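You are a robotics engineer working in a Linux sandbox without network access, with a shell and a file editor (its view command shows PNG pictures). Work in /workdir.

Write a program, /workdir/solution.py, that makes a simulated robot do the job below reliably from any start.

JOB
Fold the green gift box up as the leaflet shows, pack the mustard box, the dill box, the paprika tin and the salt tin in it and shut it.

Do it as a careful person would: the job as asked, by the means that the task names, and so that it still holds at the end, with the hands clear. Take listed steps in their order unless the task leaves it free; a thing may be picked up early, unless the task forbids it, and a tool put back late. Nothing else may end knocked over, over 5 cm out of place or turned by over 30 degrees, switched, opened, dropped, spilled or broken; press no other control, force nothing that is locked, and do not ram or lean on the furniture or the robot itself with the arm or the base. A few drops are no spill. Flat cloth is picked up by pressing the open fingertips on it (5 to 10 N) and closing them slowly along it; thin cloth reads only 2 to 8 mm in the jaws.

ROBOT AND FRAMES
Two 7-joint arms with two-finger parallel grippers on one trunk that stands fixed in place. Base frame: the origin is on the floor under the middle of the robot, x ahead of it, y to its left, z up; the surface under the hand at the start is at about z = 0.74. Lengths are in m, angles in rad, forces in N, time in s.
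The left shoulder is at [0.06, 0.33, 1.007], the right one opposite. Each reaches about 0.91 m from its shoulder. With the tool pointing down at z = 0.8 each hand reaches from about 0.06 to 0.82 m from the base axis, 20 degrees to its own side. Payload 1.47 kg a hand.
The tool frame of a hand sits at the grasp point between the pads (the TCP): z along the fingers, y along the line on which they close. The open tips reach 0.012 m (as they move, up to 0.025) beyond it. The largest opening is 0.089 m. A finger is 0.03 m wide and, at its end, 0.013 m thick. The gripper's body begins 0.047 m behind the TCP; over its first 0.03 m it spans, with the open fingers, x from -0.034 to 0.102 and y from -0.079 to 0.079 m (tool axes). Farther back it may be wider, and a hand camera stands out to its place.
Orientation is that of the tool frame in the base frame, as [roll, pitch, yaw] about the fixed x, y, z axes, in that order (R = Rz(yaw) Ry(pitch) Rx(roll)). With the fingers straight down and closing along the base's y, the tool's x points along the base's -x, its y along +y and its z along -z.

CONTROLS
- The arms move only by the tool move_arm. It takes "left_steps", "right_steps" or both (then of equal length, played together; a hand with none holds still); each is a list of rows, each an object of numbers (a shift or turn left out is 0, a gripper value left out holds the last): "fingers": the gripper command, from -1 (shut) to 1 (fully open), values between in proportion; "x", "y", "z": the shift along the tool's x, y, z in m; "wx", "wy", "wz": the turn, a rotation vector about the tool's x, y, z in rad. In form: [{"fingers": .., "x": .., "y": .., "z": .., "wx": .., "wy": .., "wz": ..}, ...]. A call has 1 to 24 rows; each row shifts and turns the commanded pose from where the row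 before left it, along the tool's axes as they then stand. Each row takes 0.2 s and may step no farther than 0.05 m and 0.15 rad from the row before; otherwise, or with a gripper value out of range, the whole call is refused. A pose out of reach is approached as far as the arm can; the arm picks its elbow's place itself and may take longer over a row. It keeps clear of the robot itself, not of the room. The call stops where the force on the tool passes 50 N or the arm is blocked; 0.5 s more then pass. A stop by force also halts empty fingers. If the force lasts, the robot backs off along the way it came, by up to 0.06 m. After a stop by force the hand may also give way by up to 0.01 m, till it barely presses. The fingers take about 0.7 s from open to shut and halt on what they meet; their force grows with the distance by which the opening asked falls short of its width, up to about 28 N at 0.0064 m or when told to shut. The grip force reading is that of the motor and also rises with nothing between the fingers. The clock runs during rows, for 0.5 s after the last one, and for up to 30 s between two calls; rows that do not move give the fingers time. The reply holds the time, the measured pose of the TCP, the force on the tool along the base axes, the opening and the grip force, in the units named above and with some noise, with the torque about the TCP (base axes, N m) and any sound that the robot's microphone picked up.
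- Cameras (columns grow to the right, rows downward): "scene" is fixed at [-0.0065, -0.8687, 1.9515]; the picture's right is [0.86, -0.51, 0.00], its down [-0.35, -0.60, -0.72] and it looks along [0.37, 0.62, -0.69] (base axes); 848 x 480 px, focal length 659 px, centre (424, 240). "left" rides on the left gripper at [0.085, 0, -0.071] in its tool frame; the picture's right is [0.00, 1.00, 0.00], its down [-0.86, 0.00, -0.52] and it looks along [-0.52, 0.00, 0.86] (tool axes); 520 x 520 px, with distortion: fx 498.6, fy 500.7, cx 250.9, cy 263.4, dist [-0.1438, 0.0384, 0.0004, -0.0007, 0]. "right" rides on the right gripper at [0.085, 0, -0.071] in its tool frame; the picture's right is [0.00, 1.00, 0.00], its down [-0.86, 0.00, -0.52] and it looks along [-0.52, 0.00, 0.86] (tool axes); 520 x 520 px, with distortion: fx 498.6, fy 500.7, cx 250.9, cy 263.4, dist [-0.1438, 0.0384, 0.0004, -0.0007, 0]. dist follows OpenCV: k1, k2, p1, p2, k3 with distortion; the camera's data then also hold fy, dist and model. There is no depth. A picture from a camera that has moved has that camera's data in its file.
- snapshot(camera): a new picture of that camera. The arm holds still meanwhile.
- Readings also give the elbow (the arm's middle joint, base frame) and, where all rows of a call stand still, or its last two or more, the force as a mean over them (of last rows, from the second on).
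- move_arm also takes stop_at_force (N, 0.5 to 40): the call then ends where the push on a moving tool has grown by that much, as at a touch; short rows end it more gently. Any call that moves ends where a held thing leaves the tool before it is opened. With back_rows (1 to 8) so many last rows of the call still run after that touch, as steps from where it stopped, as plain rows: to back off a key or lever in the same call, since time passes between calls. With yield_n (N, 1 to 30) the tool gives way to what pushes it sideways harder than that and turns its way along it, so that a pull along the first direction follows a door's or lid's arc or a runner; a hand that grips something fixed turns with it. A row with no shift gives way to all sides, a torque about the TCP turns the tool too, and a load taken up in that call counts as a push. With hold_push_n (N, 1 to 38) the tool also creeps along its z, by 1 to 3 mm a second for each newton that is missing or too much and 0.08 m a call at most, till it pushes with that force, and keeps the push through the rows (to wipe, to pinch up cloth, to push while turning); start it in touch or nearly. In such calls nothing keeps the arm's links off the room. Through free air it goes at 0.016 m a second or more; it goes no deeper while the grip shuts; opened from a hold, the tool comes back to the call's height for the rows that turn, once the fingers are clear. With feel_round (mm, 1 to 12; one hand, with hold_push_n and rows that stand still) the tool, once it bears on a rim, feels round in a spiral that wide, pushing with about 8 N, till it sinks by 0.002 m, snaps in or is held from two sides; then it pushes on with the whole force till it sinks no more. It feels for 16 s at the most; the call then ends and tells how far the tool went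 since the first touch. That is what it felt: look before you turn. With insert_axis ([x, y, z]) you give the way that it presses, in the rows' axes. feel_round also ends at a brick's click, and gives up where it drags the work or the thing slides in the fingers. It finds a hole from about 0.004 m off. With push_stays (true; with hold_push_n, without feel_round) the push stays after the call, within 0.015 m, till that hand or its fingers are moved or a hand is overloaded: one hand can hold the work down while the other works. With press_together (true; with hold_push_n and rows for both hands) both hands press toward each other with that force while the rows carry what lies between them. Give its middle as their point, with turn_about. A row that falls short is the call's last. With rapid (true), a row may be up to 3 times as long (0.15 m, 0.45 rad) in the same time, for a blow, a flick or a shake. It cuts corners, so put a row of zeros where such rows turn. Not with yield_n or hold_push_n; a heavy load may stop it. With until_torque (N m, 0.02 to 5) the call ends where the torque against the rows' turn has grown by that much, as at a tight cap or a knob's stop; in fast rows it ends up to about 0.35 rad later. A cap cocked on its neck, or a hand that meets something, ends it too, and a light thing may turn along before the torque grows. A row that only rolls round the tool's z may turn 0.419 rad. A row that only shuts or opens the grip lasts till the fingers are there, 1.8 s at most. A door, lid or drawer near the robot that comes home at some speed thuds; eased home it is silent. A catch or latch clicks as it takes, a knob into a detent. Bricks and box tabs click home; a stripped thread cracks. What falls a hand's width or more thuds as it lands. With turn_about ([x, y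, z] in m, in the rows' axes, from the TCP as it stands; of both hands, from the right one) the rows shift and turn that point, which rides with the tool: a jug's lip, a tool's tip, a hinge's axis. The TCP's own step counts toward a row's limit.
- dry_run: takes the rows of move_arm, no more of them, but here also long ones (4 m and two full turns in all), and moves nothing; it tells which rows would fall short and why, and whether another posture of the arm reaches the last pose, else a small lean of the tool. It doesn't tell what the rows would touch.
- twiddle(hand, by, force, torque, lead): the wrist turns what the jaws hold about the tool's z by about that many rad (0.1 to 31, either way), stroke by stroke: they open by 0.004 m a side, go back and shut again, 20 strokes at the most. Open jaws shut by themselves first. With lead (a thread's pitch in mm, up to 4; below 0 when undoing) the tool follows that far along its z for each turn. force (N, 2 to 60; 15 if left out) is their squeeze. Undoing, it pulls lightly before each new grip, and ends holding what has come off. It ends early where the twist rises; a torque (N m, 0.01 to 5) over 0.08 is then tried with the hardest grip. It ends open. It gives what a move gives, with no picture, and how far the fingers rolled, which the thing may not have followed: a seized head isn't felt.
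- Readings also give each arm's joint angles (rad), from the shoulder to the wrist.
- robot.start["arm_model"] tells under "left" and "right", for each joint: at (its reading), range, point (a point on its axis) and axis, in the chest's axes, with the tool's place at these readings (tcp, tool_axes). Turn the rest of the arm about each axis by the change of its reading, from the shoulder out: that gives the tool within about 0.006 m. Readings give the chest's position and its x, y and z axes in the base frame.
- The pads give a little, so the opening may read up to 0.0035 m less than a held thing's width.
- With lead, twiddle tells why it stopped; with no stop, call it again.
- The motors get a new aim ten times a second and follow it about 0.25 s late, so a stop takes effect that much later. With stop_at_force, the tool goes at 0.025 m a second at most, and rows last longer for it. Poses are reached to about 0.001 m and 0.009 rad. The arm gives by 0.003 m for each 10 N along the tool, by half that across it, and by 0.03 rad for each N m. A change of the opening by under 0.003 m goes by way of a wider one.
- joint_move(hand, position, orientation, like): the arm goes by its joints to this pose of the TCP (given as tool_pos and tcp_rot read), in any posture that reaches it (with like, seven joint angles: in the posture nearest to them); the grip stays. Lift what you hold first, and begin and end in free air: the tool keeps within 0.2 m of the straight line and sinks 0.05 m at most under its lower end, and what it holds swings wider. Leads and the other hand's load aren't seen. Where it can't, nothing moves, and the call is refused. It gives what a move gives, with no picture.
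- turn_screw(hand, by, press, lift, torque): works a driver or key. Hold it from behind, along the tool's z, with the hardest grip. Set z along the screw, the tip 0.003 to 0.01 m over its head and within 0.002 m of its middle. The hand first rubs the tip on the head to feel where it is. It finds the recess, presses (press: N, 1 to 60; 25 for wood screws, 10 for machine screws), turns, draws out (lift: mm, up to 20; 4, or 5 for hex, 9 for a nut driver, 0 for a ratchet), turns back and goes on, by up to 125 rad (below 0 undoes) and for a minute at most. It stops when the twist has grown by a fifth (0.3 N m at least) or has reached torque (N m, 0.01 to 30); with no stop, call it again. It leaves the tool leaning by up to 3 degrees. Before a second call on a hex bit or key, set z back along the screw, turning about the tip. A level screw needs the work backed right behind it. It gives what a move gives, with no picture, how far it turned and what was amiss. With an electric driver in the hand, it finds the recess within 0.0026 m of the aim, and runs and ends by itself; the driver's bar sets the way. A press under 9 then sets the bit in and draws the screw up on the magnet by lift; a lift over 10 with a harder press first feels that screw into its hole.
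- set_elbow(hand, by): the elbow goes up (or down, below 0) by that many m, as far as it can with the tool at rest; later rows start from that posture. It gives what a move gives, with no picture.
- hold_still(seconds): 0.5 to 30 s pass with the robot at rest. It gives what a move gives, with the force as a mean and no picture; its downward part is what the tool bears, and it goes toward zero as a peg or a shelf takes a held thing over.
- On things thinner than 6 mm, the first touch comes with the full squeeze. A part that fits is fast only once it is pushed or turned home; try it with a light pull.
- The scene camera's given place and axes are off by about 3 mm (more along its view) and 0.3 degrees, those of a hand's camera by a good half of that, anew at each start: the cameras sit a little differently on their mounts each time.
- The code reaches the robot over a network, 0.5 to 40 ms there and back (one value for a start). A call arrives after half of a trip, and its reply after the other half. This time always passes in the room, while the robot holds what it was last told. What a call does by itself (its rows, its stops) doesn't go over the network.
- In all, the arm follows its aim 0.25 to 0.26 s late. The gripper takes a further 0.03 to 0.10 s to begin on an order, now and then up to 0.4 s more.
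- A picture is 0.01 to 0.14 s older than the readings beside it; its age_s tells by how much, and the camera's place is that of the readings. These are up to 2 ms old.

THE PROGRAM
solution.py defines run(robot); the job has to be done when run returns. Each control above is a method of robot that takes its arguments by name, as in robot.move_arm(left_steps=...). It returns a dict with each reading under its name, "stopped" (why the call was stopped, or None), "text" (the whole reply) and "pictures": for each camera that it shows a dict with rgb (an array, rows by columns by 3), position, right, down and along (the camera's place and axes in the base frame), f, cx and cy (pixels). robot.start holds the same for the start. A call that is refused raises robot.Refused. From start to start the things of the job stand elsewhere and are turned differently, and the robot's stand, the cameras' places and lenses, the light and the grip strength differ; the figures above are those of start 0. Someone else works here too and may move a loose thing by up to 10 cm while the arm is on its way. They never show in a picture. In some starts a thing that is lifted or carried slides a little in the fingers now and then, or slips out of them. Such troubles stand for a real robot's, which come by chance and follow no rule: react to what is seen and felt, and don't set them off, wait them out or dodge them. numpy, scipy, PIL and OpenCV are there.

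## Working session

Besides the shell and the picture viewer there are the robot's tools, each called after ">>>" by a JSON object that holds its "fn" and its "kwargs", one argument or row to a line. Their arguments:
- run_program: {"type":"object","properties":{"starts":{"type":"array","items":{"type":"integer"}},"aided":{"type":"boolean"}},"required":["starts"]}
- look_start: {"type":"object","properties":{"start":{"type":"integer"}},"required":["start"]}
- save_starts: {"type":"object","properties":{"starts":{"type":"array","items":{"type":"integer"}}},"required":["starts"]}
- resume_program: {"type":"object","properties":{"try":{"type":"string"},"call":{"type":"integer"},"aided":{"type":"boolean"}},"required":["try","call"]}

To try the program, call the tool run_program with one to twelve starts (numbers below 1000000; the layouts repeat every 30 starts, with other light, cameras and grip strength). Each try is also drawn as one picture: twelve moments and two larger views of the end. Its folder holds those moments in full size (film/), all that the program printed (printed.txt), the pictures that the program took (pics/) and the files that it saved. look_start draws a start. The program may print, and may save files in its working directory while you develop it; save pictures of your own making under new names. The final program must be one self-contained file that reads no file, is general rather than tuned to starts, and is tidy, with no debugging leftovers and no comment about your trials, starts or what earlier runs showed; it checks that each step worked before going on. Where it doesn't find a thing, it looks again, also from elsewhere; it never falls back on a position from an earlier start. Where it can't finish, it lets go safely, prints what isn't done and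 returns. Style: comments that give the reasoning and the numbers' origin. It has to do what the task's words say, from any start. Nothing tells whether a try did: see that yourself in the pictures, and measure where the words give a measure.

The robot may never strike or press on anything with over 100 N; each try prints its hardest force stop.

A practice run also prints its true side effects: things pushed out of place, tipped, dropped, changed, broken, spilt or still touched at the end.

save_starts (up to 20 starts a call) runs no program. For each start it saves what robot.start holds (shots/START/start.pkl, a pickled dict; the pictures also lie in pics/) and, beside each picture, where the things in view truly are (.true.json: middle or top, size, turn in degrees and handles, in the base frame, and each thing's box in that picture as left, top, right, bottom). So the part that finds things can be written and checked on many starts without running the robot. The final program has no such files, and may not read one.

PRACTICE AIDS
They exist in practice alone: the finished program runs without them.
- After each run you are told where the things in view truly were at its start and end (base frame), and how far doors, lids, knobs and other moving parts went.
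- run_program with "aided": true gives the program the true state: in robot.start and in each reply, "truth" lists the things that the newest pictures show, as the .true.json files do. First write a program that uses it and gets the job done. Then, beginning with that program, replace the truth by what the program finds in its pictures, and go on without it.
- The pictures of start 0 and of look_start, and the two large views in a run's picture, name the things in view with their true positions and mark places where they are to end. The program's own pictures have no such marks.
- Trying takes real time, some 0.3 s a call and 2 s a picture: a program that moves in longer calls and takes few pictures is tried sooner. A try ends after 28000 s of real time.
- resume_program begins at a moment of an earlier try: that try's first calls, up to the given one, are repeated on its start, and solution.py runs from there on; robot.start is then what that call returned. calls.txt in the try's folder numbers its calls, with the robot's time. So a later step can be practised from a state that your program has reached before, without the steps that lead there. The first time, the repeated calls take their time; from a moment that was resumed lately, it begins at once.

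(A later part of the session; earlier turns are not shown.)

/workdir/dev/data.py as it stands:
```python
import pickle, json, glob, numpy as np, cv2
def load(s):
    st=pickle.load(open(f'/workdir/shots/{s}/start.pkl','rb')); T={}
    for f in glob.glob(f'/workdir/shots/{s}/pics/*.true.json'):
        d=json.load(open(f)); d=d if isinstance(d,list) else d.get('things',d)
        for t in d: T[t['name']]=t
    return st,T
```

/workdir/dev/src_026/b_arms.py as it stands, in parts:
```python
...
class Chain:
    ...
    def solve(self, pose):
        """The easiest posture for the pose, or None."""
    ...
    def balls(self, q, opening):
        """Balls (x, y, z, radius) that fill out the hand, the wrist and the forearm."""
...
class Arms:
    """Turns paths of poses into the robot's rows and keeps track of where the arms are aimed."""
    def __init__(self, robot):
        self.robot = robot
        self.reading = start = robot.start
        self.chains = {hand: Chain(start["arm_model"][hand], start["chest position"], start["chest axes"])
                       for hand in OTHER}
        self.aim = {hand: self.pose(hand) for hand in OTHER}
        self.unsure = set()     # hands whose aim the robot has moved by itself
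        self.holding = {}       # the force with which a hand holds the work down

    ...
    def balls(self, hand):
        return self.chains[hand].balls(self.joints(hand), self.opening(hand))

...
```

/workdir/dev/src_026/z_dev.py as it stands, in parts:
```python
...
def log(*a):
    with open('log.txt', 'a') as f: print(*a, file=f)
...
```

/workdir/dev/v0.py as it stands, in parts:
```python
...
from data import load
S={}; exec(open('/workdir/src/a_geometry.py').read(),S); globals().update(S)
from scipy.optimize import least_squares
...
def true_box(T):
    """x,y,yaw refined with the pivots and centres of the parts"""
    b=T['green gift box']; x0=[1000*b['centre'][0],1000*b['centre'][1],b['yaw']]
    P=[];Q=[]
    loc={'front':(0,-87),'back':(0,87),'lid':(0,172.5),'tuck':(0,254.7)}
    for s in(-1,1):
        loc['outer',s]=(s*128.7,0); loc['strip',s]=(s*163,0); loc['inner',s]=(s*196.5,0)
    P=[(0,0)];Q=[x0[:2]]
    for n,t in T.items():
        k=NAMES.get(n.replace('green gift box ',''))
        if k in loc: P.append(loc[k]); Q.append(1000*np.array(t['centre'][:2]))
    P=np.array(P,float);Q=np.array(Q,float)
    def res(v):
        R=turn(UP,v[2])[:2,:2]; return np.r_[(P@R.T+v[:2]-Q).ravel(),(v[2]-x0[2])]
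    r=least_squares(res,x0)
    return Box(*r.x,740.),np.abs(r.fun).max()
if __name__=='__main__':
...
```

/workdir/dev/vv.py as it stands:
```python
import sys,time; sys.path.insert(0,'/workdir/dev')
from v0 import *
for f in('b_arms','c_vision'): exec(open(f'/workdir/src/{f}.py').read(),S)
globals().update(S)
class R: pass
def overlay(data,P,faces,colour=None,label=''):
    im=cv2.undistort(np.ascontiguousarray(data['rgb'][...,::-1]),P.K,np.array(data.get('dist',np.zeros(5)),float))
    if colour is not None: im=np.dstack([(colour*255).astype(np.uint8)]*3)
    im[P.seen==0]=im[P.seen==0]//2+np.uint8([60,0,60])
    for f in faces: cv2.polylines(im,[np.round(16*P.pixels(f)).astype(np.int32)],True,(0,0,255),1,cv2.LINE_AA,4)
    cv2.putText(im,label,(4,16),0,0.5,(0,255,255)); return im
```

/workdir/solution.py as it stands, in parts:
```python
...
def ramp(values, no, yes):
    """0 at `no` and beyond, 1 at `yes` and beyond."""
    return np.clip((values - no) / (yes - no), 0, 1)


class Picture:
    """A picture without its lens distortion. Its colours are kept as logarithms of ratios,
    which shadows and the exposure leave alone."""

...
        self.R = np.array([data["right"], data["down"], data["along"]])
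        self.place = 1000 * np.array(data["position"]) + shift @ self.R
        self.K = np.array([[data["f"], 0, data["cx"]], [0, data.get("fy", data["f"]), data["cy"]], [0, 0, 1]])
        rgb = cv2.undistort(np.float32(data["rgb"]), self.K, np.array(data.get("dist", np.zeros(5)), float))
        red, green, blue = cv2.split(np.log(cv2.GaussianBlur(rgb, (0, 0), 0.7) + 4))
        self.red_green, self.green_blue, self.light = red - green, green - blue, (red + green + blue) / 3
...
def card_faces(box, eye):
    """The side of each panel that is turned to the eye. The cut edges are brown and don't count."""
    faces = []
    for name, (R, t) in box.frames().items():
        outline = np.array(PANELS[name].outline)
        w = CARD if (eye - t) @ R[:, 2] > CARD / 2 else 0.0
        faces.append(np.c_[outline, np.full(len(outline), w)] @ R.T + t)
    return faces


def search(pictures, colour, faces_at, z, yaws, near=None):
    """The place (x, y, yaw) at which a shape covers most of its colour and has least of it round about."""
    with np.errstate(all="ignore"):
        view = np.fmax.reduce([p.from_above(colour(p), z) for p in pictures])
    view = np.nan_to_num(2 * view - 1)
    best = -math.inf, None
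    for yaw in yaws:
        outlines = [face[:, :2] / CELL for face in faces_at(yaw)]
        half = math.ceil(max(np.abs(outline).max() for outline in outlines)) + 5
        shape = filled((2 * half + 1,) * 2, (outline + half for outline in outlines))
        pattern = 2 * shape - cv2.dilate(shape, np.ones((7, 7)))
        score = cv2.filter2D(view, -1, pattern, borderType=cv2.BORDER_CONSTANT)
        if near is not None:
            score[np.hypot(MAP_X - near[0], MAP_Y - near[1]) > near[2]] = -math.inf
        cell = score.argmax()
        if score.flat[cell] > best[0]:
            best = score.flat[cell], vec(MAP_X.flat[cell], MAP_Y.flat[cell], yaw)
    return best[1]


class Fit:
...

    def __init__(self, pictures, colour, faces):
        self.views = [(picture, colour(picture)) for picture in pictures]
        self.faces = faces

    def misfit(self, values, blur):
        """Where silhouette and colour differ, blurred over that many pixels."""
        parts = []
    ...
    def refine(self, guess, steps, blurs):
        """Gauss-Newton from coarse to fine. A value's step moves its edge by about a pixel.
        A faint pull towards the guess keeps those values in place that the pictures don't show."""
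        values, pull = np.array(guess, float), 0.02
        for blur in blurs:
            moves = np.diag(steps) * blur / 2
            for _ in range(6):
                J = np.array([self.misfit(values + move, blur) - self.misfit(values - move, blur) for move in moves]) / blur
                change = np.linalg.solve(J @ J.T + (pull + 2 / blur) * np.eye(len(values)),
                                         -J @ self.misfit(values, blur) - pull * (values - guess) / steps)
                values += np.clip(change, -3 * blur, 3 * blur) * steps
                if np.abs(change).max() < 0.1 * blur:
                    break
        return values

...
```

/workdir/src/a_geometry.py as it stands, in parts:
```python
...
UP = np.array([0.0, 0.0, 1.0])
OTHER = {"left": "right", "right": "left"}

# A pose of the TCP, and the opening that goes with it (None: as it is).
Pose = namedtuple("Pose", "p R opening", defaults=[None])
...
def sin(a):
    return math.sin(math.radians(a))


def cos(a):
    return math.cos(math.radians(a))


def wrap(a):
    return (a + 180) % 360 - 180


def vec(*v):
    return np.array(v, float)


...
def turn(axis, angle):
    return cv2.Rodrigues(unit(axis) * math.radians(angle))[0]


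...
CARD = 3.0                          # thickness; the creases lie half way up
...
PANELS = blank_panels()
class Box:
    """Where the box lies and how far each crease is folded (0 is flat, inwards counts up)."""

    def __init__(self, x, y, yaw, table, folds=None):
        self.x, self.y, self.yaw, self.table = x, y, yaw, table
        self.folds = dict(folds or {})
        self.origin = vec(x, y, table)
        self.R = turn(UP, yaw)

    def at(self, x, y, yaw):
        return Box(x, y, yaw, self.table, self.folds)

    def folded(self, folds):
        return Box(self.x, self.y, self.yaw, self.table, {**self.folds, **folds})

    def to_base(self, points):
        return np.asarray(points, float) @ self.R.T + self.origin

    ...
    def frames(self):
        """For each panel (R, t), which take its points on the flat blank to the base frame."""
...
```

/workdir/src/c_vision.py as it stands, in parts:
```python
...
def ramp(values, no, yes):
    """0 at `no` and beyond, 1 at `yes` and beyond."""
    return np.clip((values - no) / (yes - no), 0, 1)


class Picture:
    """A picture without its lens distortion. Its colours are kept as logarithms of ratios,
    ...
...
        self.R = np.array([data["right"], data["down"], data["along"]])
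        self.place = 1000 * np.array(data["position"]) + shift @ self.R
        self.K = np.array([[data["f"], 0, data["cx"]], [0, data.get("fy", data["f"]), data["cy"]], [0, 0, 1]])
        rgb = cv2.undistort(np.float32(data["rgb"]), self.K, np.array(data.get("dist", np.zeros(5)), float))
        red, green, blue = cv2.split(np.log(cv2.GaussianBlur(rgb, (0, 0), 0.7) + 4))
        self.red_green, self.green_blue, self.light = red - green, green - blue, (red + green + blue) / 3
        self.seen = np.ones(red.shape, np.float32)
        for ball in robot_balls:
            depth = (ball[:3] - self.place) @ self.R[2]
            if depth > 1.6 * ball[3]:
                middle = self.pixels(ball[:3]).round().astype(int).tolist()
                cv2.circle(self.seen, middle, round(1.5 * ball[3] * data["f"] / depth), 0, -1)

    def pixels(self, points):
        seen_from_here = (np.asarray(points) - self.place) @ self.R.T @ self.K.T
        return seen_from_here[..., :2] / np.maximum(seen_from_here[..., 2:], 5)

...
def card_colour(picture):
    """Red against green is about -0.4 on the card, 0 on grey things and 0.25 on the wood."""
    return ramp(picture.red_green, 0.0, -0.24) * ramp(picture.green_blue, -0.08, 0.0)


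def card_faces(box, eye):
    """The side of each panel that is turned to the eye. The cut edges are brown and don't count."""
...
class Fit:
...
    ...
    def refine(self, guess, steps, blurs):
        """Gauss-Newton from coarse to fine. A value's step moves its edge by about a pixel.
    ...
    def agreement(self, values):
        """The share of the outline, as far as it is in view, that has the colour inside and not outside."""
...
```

View /tmp/m.png

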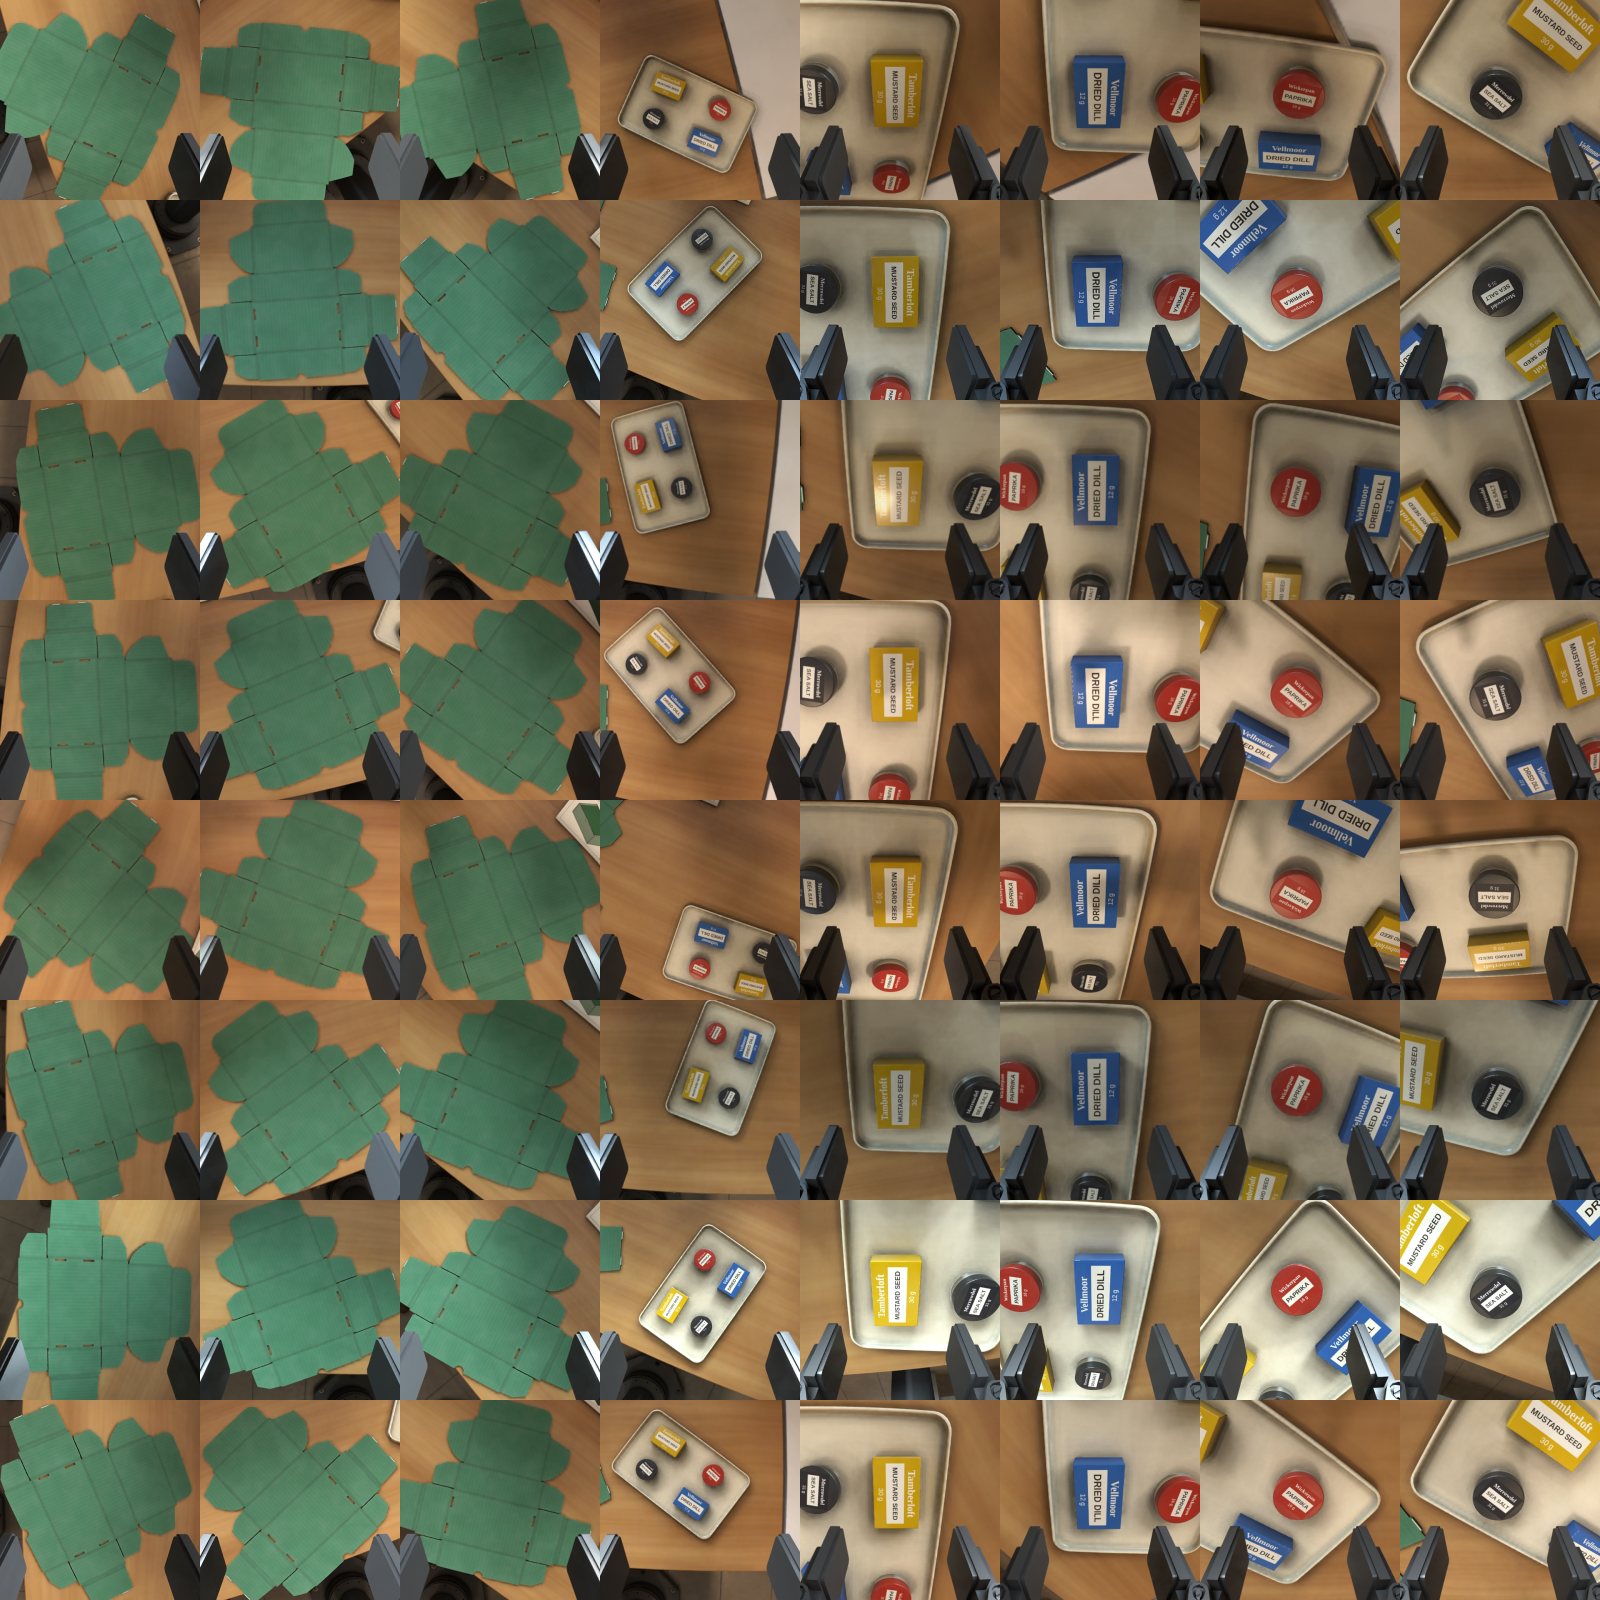

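```bash
cd /workdir; cat > /tmp/t1.py <<'E'
import sys,pickle,glob; sys.path.insert(0,'/workdir/dev')
from vv import *
np.set_printoptions(precision=2,suppress=True,linewidth=200)
Z=np.zeros(3); rng=np.random.default_rng(0)
for d in sorted(glob.glob('/workdir/runs/027_*')):
    K=pickle.load(open(d+'/kept.pkl','rb')); s=int(d.split('start')[1]); b,_=true_box(load(s%30)[1]); T=K[-1][3]
    P=[Picture(k[1],k[2],Z) for k in K]; out='%d '%s; t0=time.time()
    for i in(3,4,5):
        F=Fit([P[i]],card_colour,lambda v,p:card_faces(Box(*v,740.),p.place)); v=F.refine([b.x+5,b.y-5,b.yaw+2],vec(.8,.8,.3),(8,4,2)); out+='%s %.2f '%(v-[b.x,b.y,b.yaw],F.agreement(v))
    def faces(v,p):
        sh=v[3:6] if p is not P[5] else v[6:9]
        return [f-sh@p.R for f in card_faces(Box(*v[:3],740.),p.place)]
    F=Fit(P[3:6],card_colour,faces); v=F.refine([b.x+5,b.y-5,b.yaw+2,0,0,0,0,0,0],vec(.8,.8,.3,.8,.8,2,.8,.8,2),(8,4,2))
    print(out,'||',v[:3]-[b.x,b.y,b.yaw],v[3:],'%.2f'%F.agreement(v),'%.1fs'%(time.time()-t0))
def f(p,X):
    px=p.pixels(X).round().astype(int); ok=(px>3).all(1)&(px<516).all(1); px=px[ok]; px=px[p.seen[px[:,1],px[:,0]]>0]
    if len(px)<10: return ' '*18+'|'
    return '%5.2f %5.2f %5.2f |'%tuple(np.median(a[px[:,1],px[:,0]]) for a in(p.red_green,p.green_blue,p.light))
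print('wood tray yellow blue red black')
for d in sorted(glob.glob('/workdir/runs/027_*')):
    K=pickle.load(open(d+'/kept.pkl','rb')); T=K[-1][3]; N=('mustard box','dill box','paprika tin','salt tin')
    t=T['seasoning tray']; tb=Box(1000*t['centre'][0],1000*t['centre'][1],t['yaw'],740)
    for ids in((6,6,6,6),(7,8,9,10)):
        P=[Picture(K[i][1],K[i][2],Z) for i in ids]; a=rng.uniform(0,7,400)
        out=d[-2:]+' '+f(P[0],tb.to_base(np.c_[180*np.cos(a),125*np.sin(a),0*a]))+f(P[0],tb.to_base(np.c_[rng.uniform(-8,8,100),rng.uniform(-8,8,100),np.full(100,4)]))
        for n,p in zip(N,P):
            c=1000*np.array(T[n]['centre'])+[0,0,9]
            X=np.c_[rng.uniform(-30,30,200),rng.uniform(14,19,200)*rng.choice([-1,1],200),np.zeros(200)]@turn(UP,T[n]['yaw']).T if 'box' in n else np.c_[18*np.cos(a),18*np.sin(a),0*a]
            out+=f(p,c+X)
        print(out)
print(t)
E
python /tmp/t1.py
```

```text
34 [ 0.46 -1.87  0.23] 0.97 [-2.87 -2.74  0.2 ] 0.97 [-0.91 -2.64  0.16] 0.98  || [-1.51 -1.17  0.19] [-2.14  0.32 -3.03 -1.61 -0.24 -0.47] 0.98 1.8s
37 [1.69 0.83 0.14] 0.98 [-1.37  1.05 -0.05] 0.98 [0.69 0.44 0.08] 0.98  || [ 0.07 -0.28  0.11] [ 0.87 -1.42 -3.4  -0.13  1.04 -1.08] 0.99 1.7s
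39 [-0.05 -0.41  0.11] 0.91 [-0.57  0.07 -0.05] 0.93 [1.03 2.89 0.28] 0.88  || [-0.43  0.11  0.1 ] [-0.13  0.36 -4.36  1.14  3.38 -5.25] 0.98 1.6s
42 [ 0.26 -1.04 -0.2 ] 0.75 [ 0.01  0.53 -0.12] 0.72 [ 2.33  1.74 -0.1 ] 0.98  || [ 0.02  0.15 -0.17] [ 0.64  0.43 -7.57 -0.27  2.83 -1.07] 0.98 1.6s
43 [ 0.15 -2.55  0.27] 0.77 [-2.09  1.7   0.21] 0.73 [-1.38  0.8  -0.17] 0.97  || [0.01 0.5  0.06] [ 0.93 -1.96 -7.27  1.07 -0.76 -3.22] 0.98 1.9s
51 [-1.58  0.83 -0.1 ] 0.98 [-0.53 -0.71 -0.09] 0.97 [-0.56 -0.06  0.08] 0.99  || [-1.75 -0.32 -0.02] [-0.05  1.53 -3.15 -0.48  1.17 -2.09] 0.99 1.5s
55 [-0.19 -3.33 -0.05] 0.99 [-3.58 -2.31  0.09] 0.99 [-1.72  0.81 -0.15] 0.99  || [-1.63 -1.34 -0.06] [-0.57 -2.04 -1.12  1.37  1.47 -1.67] 0.99 1.5s
59 [-2.8   0.2  -0.15] 0.98 [ 0.38  0.91 -0.16] 0.98 [-1.23 -0.05  0.07] 0.98  || [-0.94 -0.52 -0.06] [ 1.7   0.85 -0.68  0.54  0.22 -2.64] 0.98 1.5s
wood tray yellow blue red black
34  0.34  0.49  4.55 | 0.13  0.23  4.98 | 0.29  1.36  4.32 |-0.28 -0.36  4.47 | 1.09  0.27  4.12 | 0.06  0.04  3.77 |
34  0.37  0.56  4.18 | 0.14  0.25  4.83 | 0.31  1.97  4.09 |-0.45 -0.41  4.16 | 1.06  0.29  3.90 | 0.09  0.07  3.72 |
37  0.27  0.41  4.61 | 0.03  0.11  5.03 | 0.21  1.11  4.48 |-0.57 -0.53  4.50 | 0.99  0.17  4.28 |-0.04 -0.06  3.92 |
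37  0.30  0.45  4.41 |                  | 0.23  1.50  4.30 |-0.51 -0.51  4.39 | 0.81  0.24  4.45 | 0.05  0.04  3.78 |
39  0.35  0.49  4.40 | 0.09  0.18  5.04 | 0.27  1.36  4.48 |-0.24 -0.30  4.46 | 0.96  0.12  4.25 | 0.05  0.04  3.75 |
39  0.36  0.48  4.38 | 0.10  0.21  4.92 | 0.23  0.67  4.79 |-0.37 -0.38  4.18 | 1.03  0.22  3.90 | 0.08  0.07  3.75 |
42  0.39  0.50  4.52 | 0.13  0.18  5.18 | 0.25  0.75  4.71 |-0.33 -0.38  4.48 | 1.06  0.21  4.15 | 0.08  0.04  4.11 |
42  0.41  0.47  4.34 | 0.13  0.19  5.28 | 0.28  1.58  4.54 |-0.34 -0.41  4.66 | 0.81  0.23  4.47 | 0.14  0.11  4.41 |
43  0.36  0.49  4.63 | 0.13  0.23  4.97 | 0.26  0.94  4.67 |-0.36 -0.39  4.34 | 0.93  0.26  4.37 |                  |
43  0.39  0.54  4.34 | 0.12  0.19  5.26 | 0.31  1.48  4.44 |-0.44 -0.43  4.40 | 0.82  0.26  4.44 | 0.14  0.17  4.35 |
51  0.28  0.43  4.45 | 0.05  0.15  5.01 | 0.20  1.47  4.36 |-0.45 -0.47  4.41 | 0.89  0.11  4.21 | 0.02  0.00  3.87 |
51  0.27  0.43  4.53 | 0.06  0.18  4.80 | 0.21  1.31  4.23 |-0.47 -0.46  4.16 | 1.02  0.21  4.01 | 0.01 -0.02  3.68 |
55  0.24  0.42  4.85 | 0.01  0.12  5.38 | 0.15  1.53  4.86 |-0.59 -0.51  4.66 | 0.98  0.11  4.45 |-0.02 -0.03  4.19 |
55  0.23  0.43  4.89 | 0.01  0.12  5.35 | 0.15  1.31  4.91 |-0.49 -0.48  4.68 | 1.05  0.20  4.41 | 0.02  0.00  4.17 |
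59  0.35  0.49  4.66 | 0.09  0.16  5.18 | 0.23  1.11  4.74 |-0.50 -0.46  4.55 | 1.10  0.22  4.28 | 0.04 -0.00  4.03 |
59  0.33  0.48  4.64 |                  | 0.24  1.80  4.53 |-0.53 -0.48  4.45 | 1.01  0.26  4.37 | 0.08  0.05  4.11 |
{'name': 'seasoning tray', 'centre': [0.701, -0.28, 0.746], 'size': [0.27, 0.17, 0.012], 'yaw': -126.0, 'tilt': 0, 'foot_top_z': [0.74, 0.752]}
```

```bash
cd /workdir; python - <<'E'
p='src/c_vision.py'; s=open(p).read()
s=s.replace('''        red, green, blue = cv2.split(np.log(cv2.GaussianBlur(rgb, (0, 0), 0.7) + 4))
''','''        self.rgb = cv2.GaussianBlur(rgb, (0, 0), 0.7)
        red, green, blue = cv2.split(np.log(self.rgb + 4))
''')
s=s.replace('''    """Red against green is about -0.4 on the card, 0 on grey things and 0.25 on the wood."""
    return ramp(picture.red_green, 0.0, -0.24) * ramp(picture.green_blue, -0.08, 0.0)
''','''    """Red against green is about -0.4 on the card, 0 on grey things and 0.3 on the wood."""
    card = np.float32((picture.red_green < -0.13) & (picture.green_blue > -0.04))
    # A threshold moves a blurred edge towards its darker side. Along the outline, the card's share
    # of each pixel is therefore taken from where the pixel lies between its neighbours.
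    near = cv2.getStructuringElement(cv2.MORPH_ELLIPSE, (9, 9))
    green = picture.rgb[..., 1] - picture.rgb[..., 0]
    share = (green - cv2.erode(green, near)) / (cv2.morphologyEx(green, cv2.MORPH_GRADIENT, near) + 1e-3)
    return np.where(cv2.morphologyEx(card, cv2.MORPH_GRADIENT, near) > 0, ramp(share, 0.2, 0.8), card)
''')
open(p,'w').write(s)
E
sed -i '/^def f(p,X)/,$d' /tmp/t1.py; python /tmp/t1.py
```

```text
34 [ 1.04 -1.48  0.27] 0.98 [-2.33 -2.78  0.18] 0.98 [-0.62 -2.3   0.08] 0.98  || [-1.12 -1.06  0.16] [-2.11  0.24 -1.75 -1.26 -0.23  1.28] 0.98 1.6s
37 [1.72 0.88 0.07] 0.98 [-1.17  0.82  0.07] 0.98 [0.91 0.56 0.1 ] 0.98  || [ 0.08 -0.21  0.08] [ 0.89 -1.32 -2.19 -0.14  1.13 -0.72] 0.99 1.8s
39 [0.06 0.15 0.08] 0.98 [-0.23  0.11  0.01] 0.98 [1.02 3.06 0.17] 0.96  || [-0.45  0.18  0.11] [-0.29  0.5  -2.81  1.09  3.34 -3.28] 0.99 1.8s
42 [ 0.21 -0.73 -0.17] 0.87 [ 0.28  0.37 -0.14] 0.88 [ 2.35  2.09 -0.22] 0.99  || [ 0.05  0.01 -0.15] [ 0.66  0.35 -5.69 -0.23  2.8   1.56] 0.98 1.6s
43 [ 0.1  -2.08  0.16] 0.95 [-1.98  1.61  0.17] 0.96 [-1.19  0.76 -0.06] 0.99  || [-0.01  0.36  0.05] [ 0.97 -1.79 -4.03  1.08 -0.48 -1.22] 0.99 1.6s
51 [-1.36  1.05 -0.07] 0.99 [-0.18 -0.8  -0.02] 0.98 [-0.39 -0.02  0.08] 0.99  || [-1.48 -0.39 -0.01] [-0.05  1.56 -1.64 -0.31  1.01 -1.01] 0.99 1.7s
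55 [ 0.44 -3.26 -0.11] 0.99 [-3.05 -2.45  0.1 ] 0.98 [-1.5   0.86 -0.15] 0.98  || [-1.1  -1.45 -0.07] [-0.6  -2.12 -1.48  1.55  1.4  -1.03] 0.99 1.6s
59 [-2.19  0.45 -0.16] 0.98 [ 1.07  0.74 -0.13] 0.98 [-0.77 -0.1   0.08] 0.99  || [-0.37 -0.56 -0.06] [ 1.65  0.86  0.06  0.75  0.23 -1.58] 0.98 1.7s
```

```bash
cd /workdir; cat > src/c_vision.py <<'E'


# ---------------------------------------------------------------------------
# Seeing. A thing is found by its colour, and then measured by fitting the
# silhouette of its known shape to the pictures.
# ---------------------------------------------------------------------------

CELL = 3.0                                      # mm to a cell of a view from above
MAP_X, MAP_Y = np.meshgrid(np.arange(240, 1000, CELL), np.arange(-750, 800, CELL))
AGREED = 0.7                                    # a good fit reaches 0.9, a wrong one about 0.3


def ramp(values, no, yes):
    """0 at `no` and beyond, 1 at `yes` and beyond."""
    return np.clip((values - no) / (yes - no), 0, 1)


def square(size):
    return np.ones((size, size), np.uint8)


def filled(shape, polygons):
    image = np.zeros(shape, np.uint8)
    for polygon in polygons:
        cv2.fillPoly(image, [np.round(16 * polygon).astype(np.int32)], 1, shift=4)
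    return np.float32(image)


class Picture:
    """A picture without its lens distortion. Its colours are kept as logarithms of ratios,
    which shadows and the exposure leave alone."""

    def __init__(self, data, robot_balls, shift):
        self.R = np.array([data["right"], data["down"], data["along"]])
        self.place = 1000 * np.array(data["position"]) + shift @ self.R
        self.K = np.array([[data["f"], 0, data["cx"]], [0, data.get("fy", data["f"]), data["cy"]], [0, 0, 1]])
        rgb = cv2.undistort(np.float32(data["rgb"]), self.K, np.array(data.get("dist", np.zeros(5)), float))
        self.rgb = cv2.GaussianBlur(rgb, (0, 0), 0.7)
        red, green, blue = cv2.split(np.log(self.rgb + 4))
        self.red_green, self.green_blue, self.light = red - green, green - blue, (red + green + blue) / 3
        self.seen = np.ones(red.shape, np.float32)      # 0 where the robot is in the way
        for ball in robot_balls:
            depth = (ball[:3] - self.place) @ self.R[2]
            if depth > 1.6 * ball[3]:
                middle = self.pixels(ball[:3]).round().astype(int).tolist()
                cv2.circle(self.seen, middle, round(1.5 * ball[3] * data["f"] / depth), 0, -1)

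    def pixels(self, points):
        seen_from_here = (np.asarray(points) - self.place) @ self.R.T @ self.K.T
        return seen_from_here[..., :2] / np.maximum(seen_from_here[..., 2:], 5)

    def silhouette(self, faces):
        return filled(self.seen.shape, map(self.pixels, faces))


def from_above(pictures, colour, z):
    """A map of the level plane at height z: 1 where some picture shows the colour there,
    -1 where none does, 0 where nothing is seen."""
    layers = []
    for picture in pictures:
        where = np.float32(picture.pixels(np.dstack([MAP_X, MAP_Y, np.full(MAP_X.shape, z)])))
        image = np.where(picture.seen > 0, cv2.GaussianBlur(colour(picture), (0, 0), 1), np.float32("nan"))
        layers.append(cv2.remap(image, where, None, cv2.INTER_NEAREST, borderValue=math.nan))
    return np.nan_to_num(2 * np.fmax.reduce(layers) - 1)


def search(view, faces_at, yaws, near=None):
    """The place (x, y, yaw) at which a shape covers most of its colour and has least of it round about.
    `near` is (x, y, distance)."""
    best = -math.inf, None
    for yaw in yaws:
        outlines = [face[:, :2] / CELL for face in faces_at(yaw)]
        half = math.ceil(max(np.abs(outline).max() for outline in outlines)) + 5
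        shape = filled((2 * half + 1,) * 2, (outline + half for outline in outlines))
        score = cv2.filter2D(view, -1, 2 * shape - cv2.dilate(shape, square(9)), borderType=cv2.BORDER_CONSTANT)
        if near is not None:
            score[np.hypot(MAP_X - near[0], MAP_Y - near[1]) > near[2]] = -1e9
        cell = score.argmax()
        if score.flat[cell] > best[0]:
            best = score.flat[cell], vec(MAP_X.flat[cell], MAP_Y.flat[cell], yaw)
    return best[1]


class Fit:
    """Fits a shape to pictures. `faces(values, picture)` gives its faces for the values that are sought."""

    def __init__(self, pictures, colour, faces):
        self.views = [(picture, colour(picture)) for picture in pictures]
        self.faces = faces

    def misfit(self, values, blur):
        """Where silhouette and colour differ, blurred over that many pixels. Its square is an area in pixels."""
        parts = []
        for picture, colour in self.views:
            differing = (picture.silhouette(self.faces(values, picture)) - colour) * picture.seen
            small = cv2.resize(differing, None, fx=1 / blur, fy=1 / blur, interpolation=cv2.INTER_AREA)
            parts.append(blur * cv2.GaussianBlur(small, (0, 0), 1).ravel())
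        return np.concatenate(parts)

    def wrong_area(self, values):
        return float(np.square(self.misfit(values, 4)).sum())

    def refine(self, guess, steps, blurs):
        """Gauss-Newton from coarse to fine. A value's step moves its edge by about a pixel.
        A faint pull towards the guess keeps those values in place that the pictures don't show."""
        values, pull = np.array(guess, float), 0.02
        for blur in blurs:
            moves = np.diag(steps) * blur / 2
            for _ in range(6):
                J = np.array([self.misfit(values + move, blur) - self.misfit(values - move, blur) for move in moves]) / blur
                change = np.linalg.solve(J @ J.T + (pull + 2 / blur) * np.eye(len(values)),
                                         -J @ self.misfit(values, blur) - pull * (values - guess) / steps)
                values += np.clip(change, -3 * blur, 3 * blur) * steps
                if np.abs(change).max() < 0.1 * blur:
                    break
        return values

    def agreement(self, values):
        """1 if all along the outline the colour is inside and not outside, 0 if the two don't differ."""
        good, length = 0.0, 0.0
        for picture, colour in self.views:
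            shape = cv2.morphologyEx(picture.silhouette(self.faces(values, picture)), cv2.MORPH_CLOSE, square(7))
            inside = cv2.erode(shape, square(7)) - cv2.erode(shape, square(11))
            outside = cv2.dilate(shape, square(11)) - cv2.dilate(shape, square(7))
            good += ((inside * (colour > 0.5) + outside * (colour < 0.5)) * picture.seen).sum()
            length += ((inside + outside) * picture.seen).sum()
        return 2 * good / length - 1 if length > 400 else 0.0


# The card.

def card_colour(picture):
    """Red against green is about -0.4 on the card, 0 on grey things and 0.3 on the wood."""
    card = np.float32((picture.red_green < -0.13) & (picture.green_blue > -0.04))
    # A threshold moves a blurred edge towards its darker side. Along the outline, the card's share
    # of each pixel is therefore taken from where the pixel lies between its neighbours.
    near = cv2.getStructuringElement(cv2.MORPH_ELLIPSE, (9, 9))
    green = picture.rgb[..., 1] - picture.rgb[..., 0]
    share = (green - cv2.erode(green, near)) / (cv2.morphologyEx(green, cv2.MORPH_GRADIENT, near) + 1e-3)
    return np.where(cv2.morphologyEx(card, cv2.MORPH_GRADIENT, near) > 0, ramp(share, 0.2, 0.8), card)


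def card_faces(box, eye):
    """The side of each panel that is turned to the eye. The cut edges are brown and don't count."""
    faces = []
    for name, (R, t) in box.frames().items():
        outline = np.array(PANELS[name].outline)
        w = CARD if (eye - t) @ R[:, 2] > CARD / 2 else 0.0
        faces.append(np.c_[outline, np.full(len(outline), w)] @ R.T + t)
    return faces


PLACE_STEPS = [0.8, 0.8, 0.3]       # mm, mm, degrees: about a pixel each, seen from 0.4 m


def box_fit(pictures, box, creases=()):
    """The fit of the box's place and of these creases, the values to begin with, and the box for given values."""
    def box_of(values):
        return box.at(*values[:3]).folded(dict(zip(creases, values[3:])))

    fit = Fit(pictures, card_colour, lambda values, picture: card_faces(box_of(values), picture.place))
    return fit, vec(box.x, box.y, box.yaw, *(box.folds.get(name, 0.0) for name in creases)), box_of


def measure_box(pictures, box, creases=()):
    """The box as the pictures show it, if it is roughly where it is thought to be; else None."""
    fit, values, box_of = box_fit(pictures, box)
    fit, values, box_of = box_fit(pictures, box_of(fit.refine(values, PLACE_STEPS, (16, 8))), creases)
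    # A crease may be far from where it is thought to be; another angle has to fit clearly better.
    for i in range(3, len(values)):
        others = [np.r_[values[:i], angle, values[i + 1:]] for angle in range(-50, 111, 10)]
        others = [other for other in others if min(f[:, 2].min() for f in card_faces(box_of(other), UP)) > TABLE - 3]
        best = min(others, key=fit.wrong_area, default=values)
        if fit.wrong_area(best) < fit.wrong_area(values) - 250:
            values = best
    values = fit.refine(values, PLACE_STEPS + [0.6] * len(creases), (8, 4, 2))
    return box_of(values) if fit.agreement(values) > AGREED else None


def search_box(pictures, box, yaws, creases=()):
    """The box wherever the pictures show it, or None."""
    place = search(from_above(pictures, card_colour, TABLE + CARD), lambda yaw: card_faces(box.at(0, 0, yaw), 2000 * UP), yaws)
    return measure_box(pictures, box.at(*place), creases)


def calibrated(pictures, cameras, box):
    """The flat blank, and how far each camera is from its given place (along its own axes).

    That error is about 2 mm and turns with the hand, so views with different headings show it."""
    def faces(values, picture):
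        shift = values[3:].reshape(-1, 3)[list(OTHER).index(cameras[pictures.index(picture)])]
        return [face - shift @ picture.R for face in card_faces(box.at(*values[:3]), picture.place)]

    fit = Fit(pictures, card_colour, faces)
    values = fit.refine(np.r_[box.x, box.y, box.yaw, np.zeros(6)], PLACE_STEPS + [0.8, 0.8, 2.0] * 2, (8, 4, 2))
    if fit.agreement(values) < AGREED or np.abs(values[3:].reshape(-1, 3)[:, :2]).max() > 7:
        return None     # the blank was moved between the pictures
    return box.at(*values[:3]), dict(zip(OTHER, values[3:].reshape(-1, 3)))


# The table and the tray.

def wood_colour(picture):
    """Red against blue is 0.65 or more on the wood, and 0.4 at most on the tray and the floor."""
    return ramp(picture.red_green + picture.green_blue, 0.45, 0.62) * ramp(picture.green_blue - picture.red_green, 0.45, 0.3)


def table_edge(pictures):
    """The x of the table's front edge. Card may jut out over it and tells nothing."""
    view = from_above(pictures, wood_colour, TABLE) * (from_above(pictures, card_colour, TABLE) < 0)
    wood_beyond = np.cumsum(view.sum(axis=0)[::-1])
    return MAP_X[0, ::-1][wood_beyond.argmax()]


def prism(outline, place, top, height):
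    """The faces of an upright body with this outline, at a place (x, y, yaw)."""
    upper = np.c_[outline, np.zeros(len(outline))] @ turn(UP, place[2]).T + (*place[:2], top)
    lower = upper - height * UP
    return [upper, *np.stack([upper, np.roll(upper, 1, 0), np.roll(lower, 1, 0), lower], axis=1)]


def rectangle(length, width):
    return np.array([(-1, -1), (1, -1), (1, 1), (-1, 1)]) * (length / 2, width / 2)


TRAY_SIZE = (270.0, 170.0, 12.0)
TRAY_FLOOR = 4.0


def search_tray(pictures, near):
    """The tray's place: the rectangle round the spices that is not wood."""
    view = -from_above(pictures, wood_colour, TABLE + TRAY_SIZE[2])
    return search(view, lambda yaw: prism(rectangle(*TRAY_SIZE[:2]), (0, 0, yaw), 0, 0)[:1], range(0, 180, 3), (*near, 70))


# The spices. All are 18 mm high; of a tin, only the lid is coloured.

def mustard_colour(picture):
    return ramp(picture.green_blue - picture.red_green, 0.25, 0.4) * (picture.red_green > 0)


def dill_colour(picture):
    return ramp(picture.green_blue, -0.08, -0.22)


def paprika_colour(picture):
    return ramp(picture.red_green - picture.green_blue, 0.15, 0.4)


def salt_colour(picture):
    grey = ramp(np.abs(picture.red_green) + np.abs(picture.green_blue), 0.55, 0.4)
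    return grey * ramp(np.float32(np.percentile(picture.light, 97)) - picture.light, 0.5, 0.8)


Spice = namedtuple("Spice", "colour outline width coloured_height round")
SPICE_HEIGHT = 18.0
TIN = np.array([(23 * cos(a), 23 * sin(a)) for a in range(0, 360, 20)])
SPICES = {
    "mustard box": Spice(mustard_colour, rectangle(66, 42), 42.0, SPICE_HEIGHT, False),
    "dill box": Spice(dill_colour, rectangle(66, 42), 42.0, SPICE_HEIGHT, False),
    "paprika tin": Spice(paprika_colour, TIN, 46.0, 10.0, True),
    "salt tin": Spice(salt_colour, TIN, 46.0, 10.0, True),
}


def search_spice(picture, spice, top, near=None):
    """The place (x, y, yaw) of a spice whose top is at this height, or None."""
    def colour(picture):
        # The white label, 18 mm wide, is closed over.
        size = round(12 * picture.K[0, 0] / (picture.place[2] - top))
        return cv2.morphologyEx(spice.colour(picture), cv2.MORPH_CLOSE, square(2 * size + 1))

    place = search(from_above([picture], colour, top), lambda yaw: prism(spice.outline, (0, 0, yaw), 0, 0)[:1],
                   [0] if spice.round else range(0, 180, 10), near)
    fit = Fit([picture], colour, lambda values, _: prism(spice.outline, values, top, spice.coloured_height))
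    pixel = (picture.place[2] - top) / picture.K[0, 0]
    place = fit.refine(place, pixel * vec(1, 1, 2), (8, 4, 2))
    return place if fit.agreement(place) > AGREED else None
E
python - <<'E'
p='/workdir/src/a_geometry.py'; s=open(p).read()
s=s.replace('''OTHER = {"left": "right", "right": "left"}
''','''OTHER = {"left": "right", "right": "left"}
TABLE = 740.0       # height of the table's top
''')
s=s.replace('''    def __init__(self, x, y, yaw, table, folds=None):
        self.x, self.y, self.yaw, self.table = x, y, yaw, table
''','''    def __init__(self, x, y, yaw, folds=None):
        self.x, self.y, self.yaw = x, y, yaw
''').replace("vec(x, y, table)","vec(x, y, TABLE)").replace("Box(x, y, yaw, self.table, self.folds)","Box(x, y, yaw, self.folds)").replace("self.yaw, self.table, {","self.yaw, {")
open(p,'w').write(s)
E
sed -i 's/Box(\*r.x,740.)/Box(*r.x)/' dev/v0.py
cat > /tmp/t1.py <<'E'
import sys,pickle,glob; sys.path.insert(0,'/workdir/dev')
from vv import *
np.set_printoptions(precision=1,suppress=True,linewidth=200)
Z=np.zeros(3); ag=[]; A0=Fit.agreement
def A1(s,v): a=A0(s,v); ag.append(a); return a
Fit.agreement=A1
def err(p,t,rnd): return ('(%4.1f %4.1f %4.1f a%.2f)'%(p[0]-1000*t['centre'][0],p[1]-1000*t['centre'][1],0 if rnd else wrap(2*(p[2]-t['yaw']))/2,ag[-1])) if p is not None else '(    None     a%.2f)'%ag[-1]
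for d in sorted(glob.glob('/workdir/runs/027_*')):
    K=pickle.load(open(d+'/kept.pkl','rb')); s=int(d.split('start')[1]); b,_=true_box(load(s%30)[1]); T=K[-1][3]
    P=[Picture(k[1],k[2],Z) for k in K]; t0=time.time()
    box,sh=calibrated(P[3:6],['left','left','right'],b); P=[Picture(k[1],k[2],sh.get(k[0],Z)) for k in K]
    f=[search_spice(P[6],sp,762) for sp in SPICES.values()]; 
    print(s,'edge',table_edge(P[3:6]),[table_edge([p]).item() for p in P[3:6]],'x0-edge %.0f'%(b.x-table_edge(P[3:6])),'tray',err(search_tray([P[6]],np.mean([p[:2] for p in f if p is not None],0)),T['seasoning tray'],0))
    print('  far ',*[err(search_spice(P[6],sp,762),T[n],sp.round) for n,sp in SPICES.items()])
    print('  near',*[err(search_spice(P[7+i],sp,762),T[n],sp.round) for i,(n,sp) in enumerate(SPICES.items())],'%.1fs'%(time.time()-t0))
for s in range(30):
    st,T=load(s); b,_=true_box(T); r=R(); r.start=st; A=Arms(r); balls=np.vstack([A.balls(h) for h in OTHER])
    P={c:Picture(st['pictures'][c],balls,Z) for c in('left','right','scene')}
    print(s,'edge',table_edge([P['left']]),'%.0f'%(b.x-table_edge([P['left']])),*[err(search_spice(P['right'],sp,762),T[n],sp.round) for n,sp in SPICES.items()])
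E
python /tmp/t1.py
```

```text
34 edge 384.0 [384.0, 384.0, 384.0] x0-edge 179 tray ( 0.0  0.0 -1.0 a0.59)
  far  (-1.7 -0.5  0.1 a1.00) (-1.7 -0.4 -0.5 a1.00) (-0.9 -0.8  0.0 a1.00) (    None     a0.59)
  near (-0.7  0.7 -0.0 a1.00) (-0.7  1.1 -0.2 a1.00) (-0.1  0.0  0.0 a1.00) ( 1.4 -0.2  0.0 a0.72) 7.4s
37 edge 435.0 [435.0, 435.0, 435.0] x0-edge 140 tray (-1.0  1.0 -1.0 a0.46)
  far  (-0.5 -0.0  0.6 a1.00) ( 0.1  0.5  0.1 a1.00) (-0.3 -0.4  0.0 a1.00) (    None     a0.46)
  near (-0.9  1.0  0.6 a1.00) ( 0.5  0.6  0.3 a1.00) ( 0.2 -0.0  0.0 a1.00) (    None     a0.18) 7.0s
39 edge 435.0 [435.0, 435.0, 435.0] x0-edge 123 tray (-2.0  0.0 -1.0 a-0.14)
  far  (-1.3  0.6  0.1 a1.00) (-1.2  0.1  0.3 a1.00) (-1.9  0.9  0.0 a1.00) (    None     a-0.14)
  near (-0.9 -1.2  0.1 a0.96) (-0.9 -0.3 -0.1 a1.00) (-1.7 -0.2  0.0 a1.00) (    None     a0.06) 6.7s
42 edge 384.0 [384.0, 384.0, 384.0] x0-edge 163 tray ( 1.0 -1.0 -1.0 a1.00)
  far  ( 0.9 -0.2  0.6 a1.00) (-0.4  0.4  0.2 a1.00) (-0.2 -0.5  0.0 a1.00) ( 0.6 -1.3  0.0 a1.00)
  near ( 0.5  0.4  0.1 a1.00) (-0.2  0.3  0.2 a1.00) (-0.1  1.3  0.0 a1.00) (    None     a0.40) 5.2s
43 edge 384.0 [384.0, 408.0, 393.0] x0-edge 192 tray ( 1.0 -1.0  1.0 a0.35)
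  far  (    None     a0.00) (-0.6 -0.3 -0.8 a1.00) (-0.0  0.5  0.0 a1.00) (    None     a0.35)
  near (-0.8 -1.2 -0.4 a1.00) (-0.7 -0.5 -0.3 a0.98) ( 0.1 -0.7  0.0 a1.00) (    None     a0.14) 5.9s
51 edge 432.0 [432.0, 432.0, 432.0] x0-edge 150 tray ( 0.0 -1.0  1.0 a0.97)
  far  (-2.2  0.5  0.5 a1.00) (-0.8  0.3  0.4 a1.00) (-1.1  0.7  0.0 a1.00) (-2.0  0.0  0.0 a0.97)
  near (-1.9  0.9  0.3 a0.99) (-0.7  1.9  0.5 a1.00) (-1.1  1.1  0.0 a1.00) (    None     a0.37) 5.5s
55 edge 486.0 [486.0, 486.0, 486.0] x0-edge 112 tray (-2.0 -2.0  0.0 a0.60)
  far  (-2.3 -0.4  0.2 a1.00) (-1.3 -1.4 -0.2 a1.00) (-1.5 -1.1  0.0 a1.00) (    None     a0.60)
  near (-1.8 -0.2  0.0 a1.00) (-1.7 -0.9  0.3 a1.00) (-0.6 -0.9  0.0 a1.00) (    None     a0.36) 5.7s
59 edge 486.0 [486.0, 486.0, 486.0] x0-edge 112 tray (-2.0 -2.0  0.0 a0.75)
  far  (-0.4 -1.1  0.7 a1.00) (-1.6 -1.4  0.2 a1.00) (-1.6 -1.9  0.0 a1.00) (-3.3 -3.2  0.0 a0.75)
  near ( 0.0 -1.5  0.1 a1.00) ( 0.2 -1.0  0.0 a1.00) (-1.4 -2.1  0.0 a1.00) (-0.3 -1.5  0.0 a0.78) 5.1s
0 edge 381.0 147 (    None     a0.00) (    None     a0.00) (    None     a-0.06) (    None     a0.21)
1 edge 384.0 110 ( 3.7  1.9 -0.3 a1.00) ( 3.6  1.0  1.4 a1.00) ( 3.0  1.2  0.0 a1.00) (    None     a0.46)
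2 edge 432.0 166 ( 1.2  0.5  0.1 a1.00) ( 2.3 -0.6 -1.9 a1.00) ( 2.7 -0.0  0.0 a1.00) (-1.0 -0.6  0.0 a1.00)
3 edge 393.0 193 (-0.6 -2.0 -0.3 a0.97) ( 1.3 -2.0  0.2 a1.00) ( 1.2 -1.6  0.0 a1.00) (    None     a0.48)
4 edge 633.0 -70 (-1.8  1.4 -0.3 a1.00) (-0.7  1.9 -1.8 a1.00) (-1.3  1.4  0.0 a1.00) (    None     a0.26)
5 edge 426.0 134 (-1.4  0.4  1.7 a1.00) (-0.0  0.4 -0.5 a0.97) (-1.4  0.8  0.0 a1.00) (-7.2  2.0  0.0 a0.93)
6 edge 429.0 165 (    None     a0.00) (    None     a0.00) (    None     a-0.13) (    None     a0.34)
7 edge 429.0 146 (    None     a0.69) ( 2.8  2.4 -1.2 a0.86) ( 0.4  1.8  0.0 a1.00) (-5.2  2.0  0.0 a0.71)
8 edge 429.0 161 (    None     a0.24) ( 0.6 -1.8 -1.5 a0.98) ( 0.4 -2.0  0.0 a1.00) (    None     a0.45)
9 edge 432.0 126 (    None     a0.28) (-2.8 -4.7 -4.2 a0.99) (-3.2 -3.9  0.0 a1.00) (-7.0 -3.2  0.0 a0.89)
10 edge 477.0 123 (    None     a0.22) ( 1.3 -2.5 -2.2 a0.96) ( 1.5 -0.4  0.0 a1.00) (-3.5 -0.4  0.0 a0.95)
11 edge 375.0 130 (    None     a0.70) (-3.9  0.2 -0.4 a1.00) (-4.7  0.7  0.0 a1.00) (    None     a0.18)
12 edge 414.0 133 (    None     a0.42) ( 0.9 -0.0 -0.9 a1.00) (-0.3 -1.2  0.0 a1.00) (    None     a0.59)
13 edge 384.0 192 (-0.5  0.6  0.2 a1.00) (-0.7  2.1  0.8 a1.00) (-1.1  1.8  0.0 a1.00) (    None     a0.60)
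14 edge 432.0 137 (    None     a0.30) ( 4.4 -2.4  3.8 a1.00) ( 3.3 -1.5  0.0 a1.00) ( 1.7 -0.3  0.0 a0.80)
15 edge 432.0 116 ( 1.2 -1.0  0.7 a0.94) (-0.3 -0.9 -1.7 a0.98) (-0.2 -1.6  0.0 a1.00) (-1.1 -0.6  0.0 a0.76)
16 edge 417.0 109 (-0.1  2.0 -0.9 a1.00) ( 0.1  2.0  3.4 a1.00) (-1.0  1.6  0.0 a1.00) (-3.9  0.5  0.0 a0.79)
17 edge 429.0 122 ( 1.3  0.6  0.2 a1.00) ( 1.6  0.8 -0.6 a1.00) ( 0.2  1.3  0.0 a1.00) (-4.1  0.3  0.0 a0.70)
18 edge 480.0 107 (    None     a0.68) (-1.8 -0.8  0.6 a1.00) (-2.0 -0.2  0.0 a1.00) (-3.8  0.4  0.0 a0.79)
19 edge 999.0 -501 (-1.0  0.6  0.4 a1.00) ( 0.1  0.8  0.3 a1.00) (-1.8  1.3  0.0 a1.00) (-3.8  0.8  0.0 a0.71)
20 edge 429.0 174 (    None     a0.64) ( 3.9 -3.6  3.1 a0.97) ( 3.7 -2.6  0.0 a1.00) (-0.7 -0.6  0.0 a0.80)
21 edge 429.0 153 (    None     a0.00) (    None     a0.00) (    None     a-0.07) (    None     a-0.13)
22 edge 432.0 108 ( 2.0 -1.7 -0.4 a1.00) ( 2.3 -1.2 -3.4 a0.99) ( 0.7 -1.4  0.0 a1.00) (-3.7 -0.4  0.0 a0.83)
23 edge 429.0 125 (    None     a0.00) (    None     a0.00) (    None     a-0.13) (    None     a0.22)
24 edge 501.0 33 (-4.3 -0.2  1.3 a1.00) (-3.3 -2.6  1.7 a1.00) (-2.6 -1.8  0.0 a1.00) (-8.9  0.5  0.0 a1.00)
25 edge 474.0 124 ( 2.9  1.3 -1.0 a0.99) ( 4.4  1.1  2.6 a0.98) ( 3.5  0.2  0.0 a1.00) (    None     a0.64)
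26 edge 438.0 99 (-0.9 -0.9  0.5 a1.00) ( 2.7  0.1  1.6 a1.00) ( 0.7 -0.3  0.0 a1.00) (-2.5  1.4  0.0 a0.77)
27 edge 426.0 133 (-0.5  2.4  4.1 a0.84) ( 1.9  2.7 -3.3 a1.00) ( 2.5  3.3  0.0 a1.00) (-3.2  2.5  0.0 a0.98)
28 edge 381.0 112 (-1.3 -2.4  1.9 a0.96) ( 0.2 -2.8 -0.2 a1.00) (-0.3 -1.7  0.0 a1.00) (    None     a0.56)
29 edge 564.0 34 (    None     a0.45) (-0.4 -0.0 -2.2 a0.98) (-3.6 -2.0  0.0 a1.00) (-10.7 -1.5  0.0 a1.00)
```

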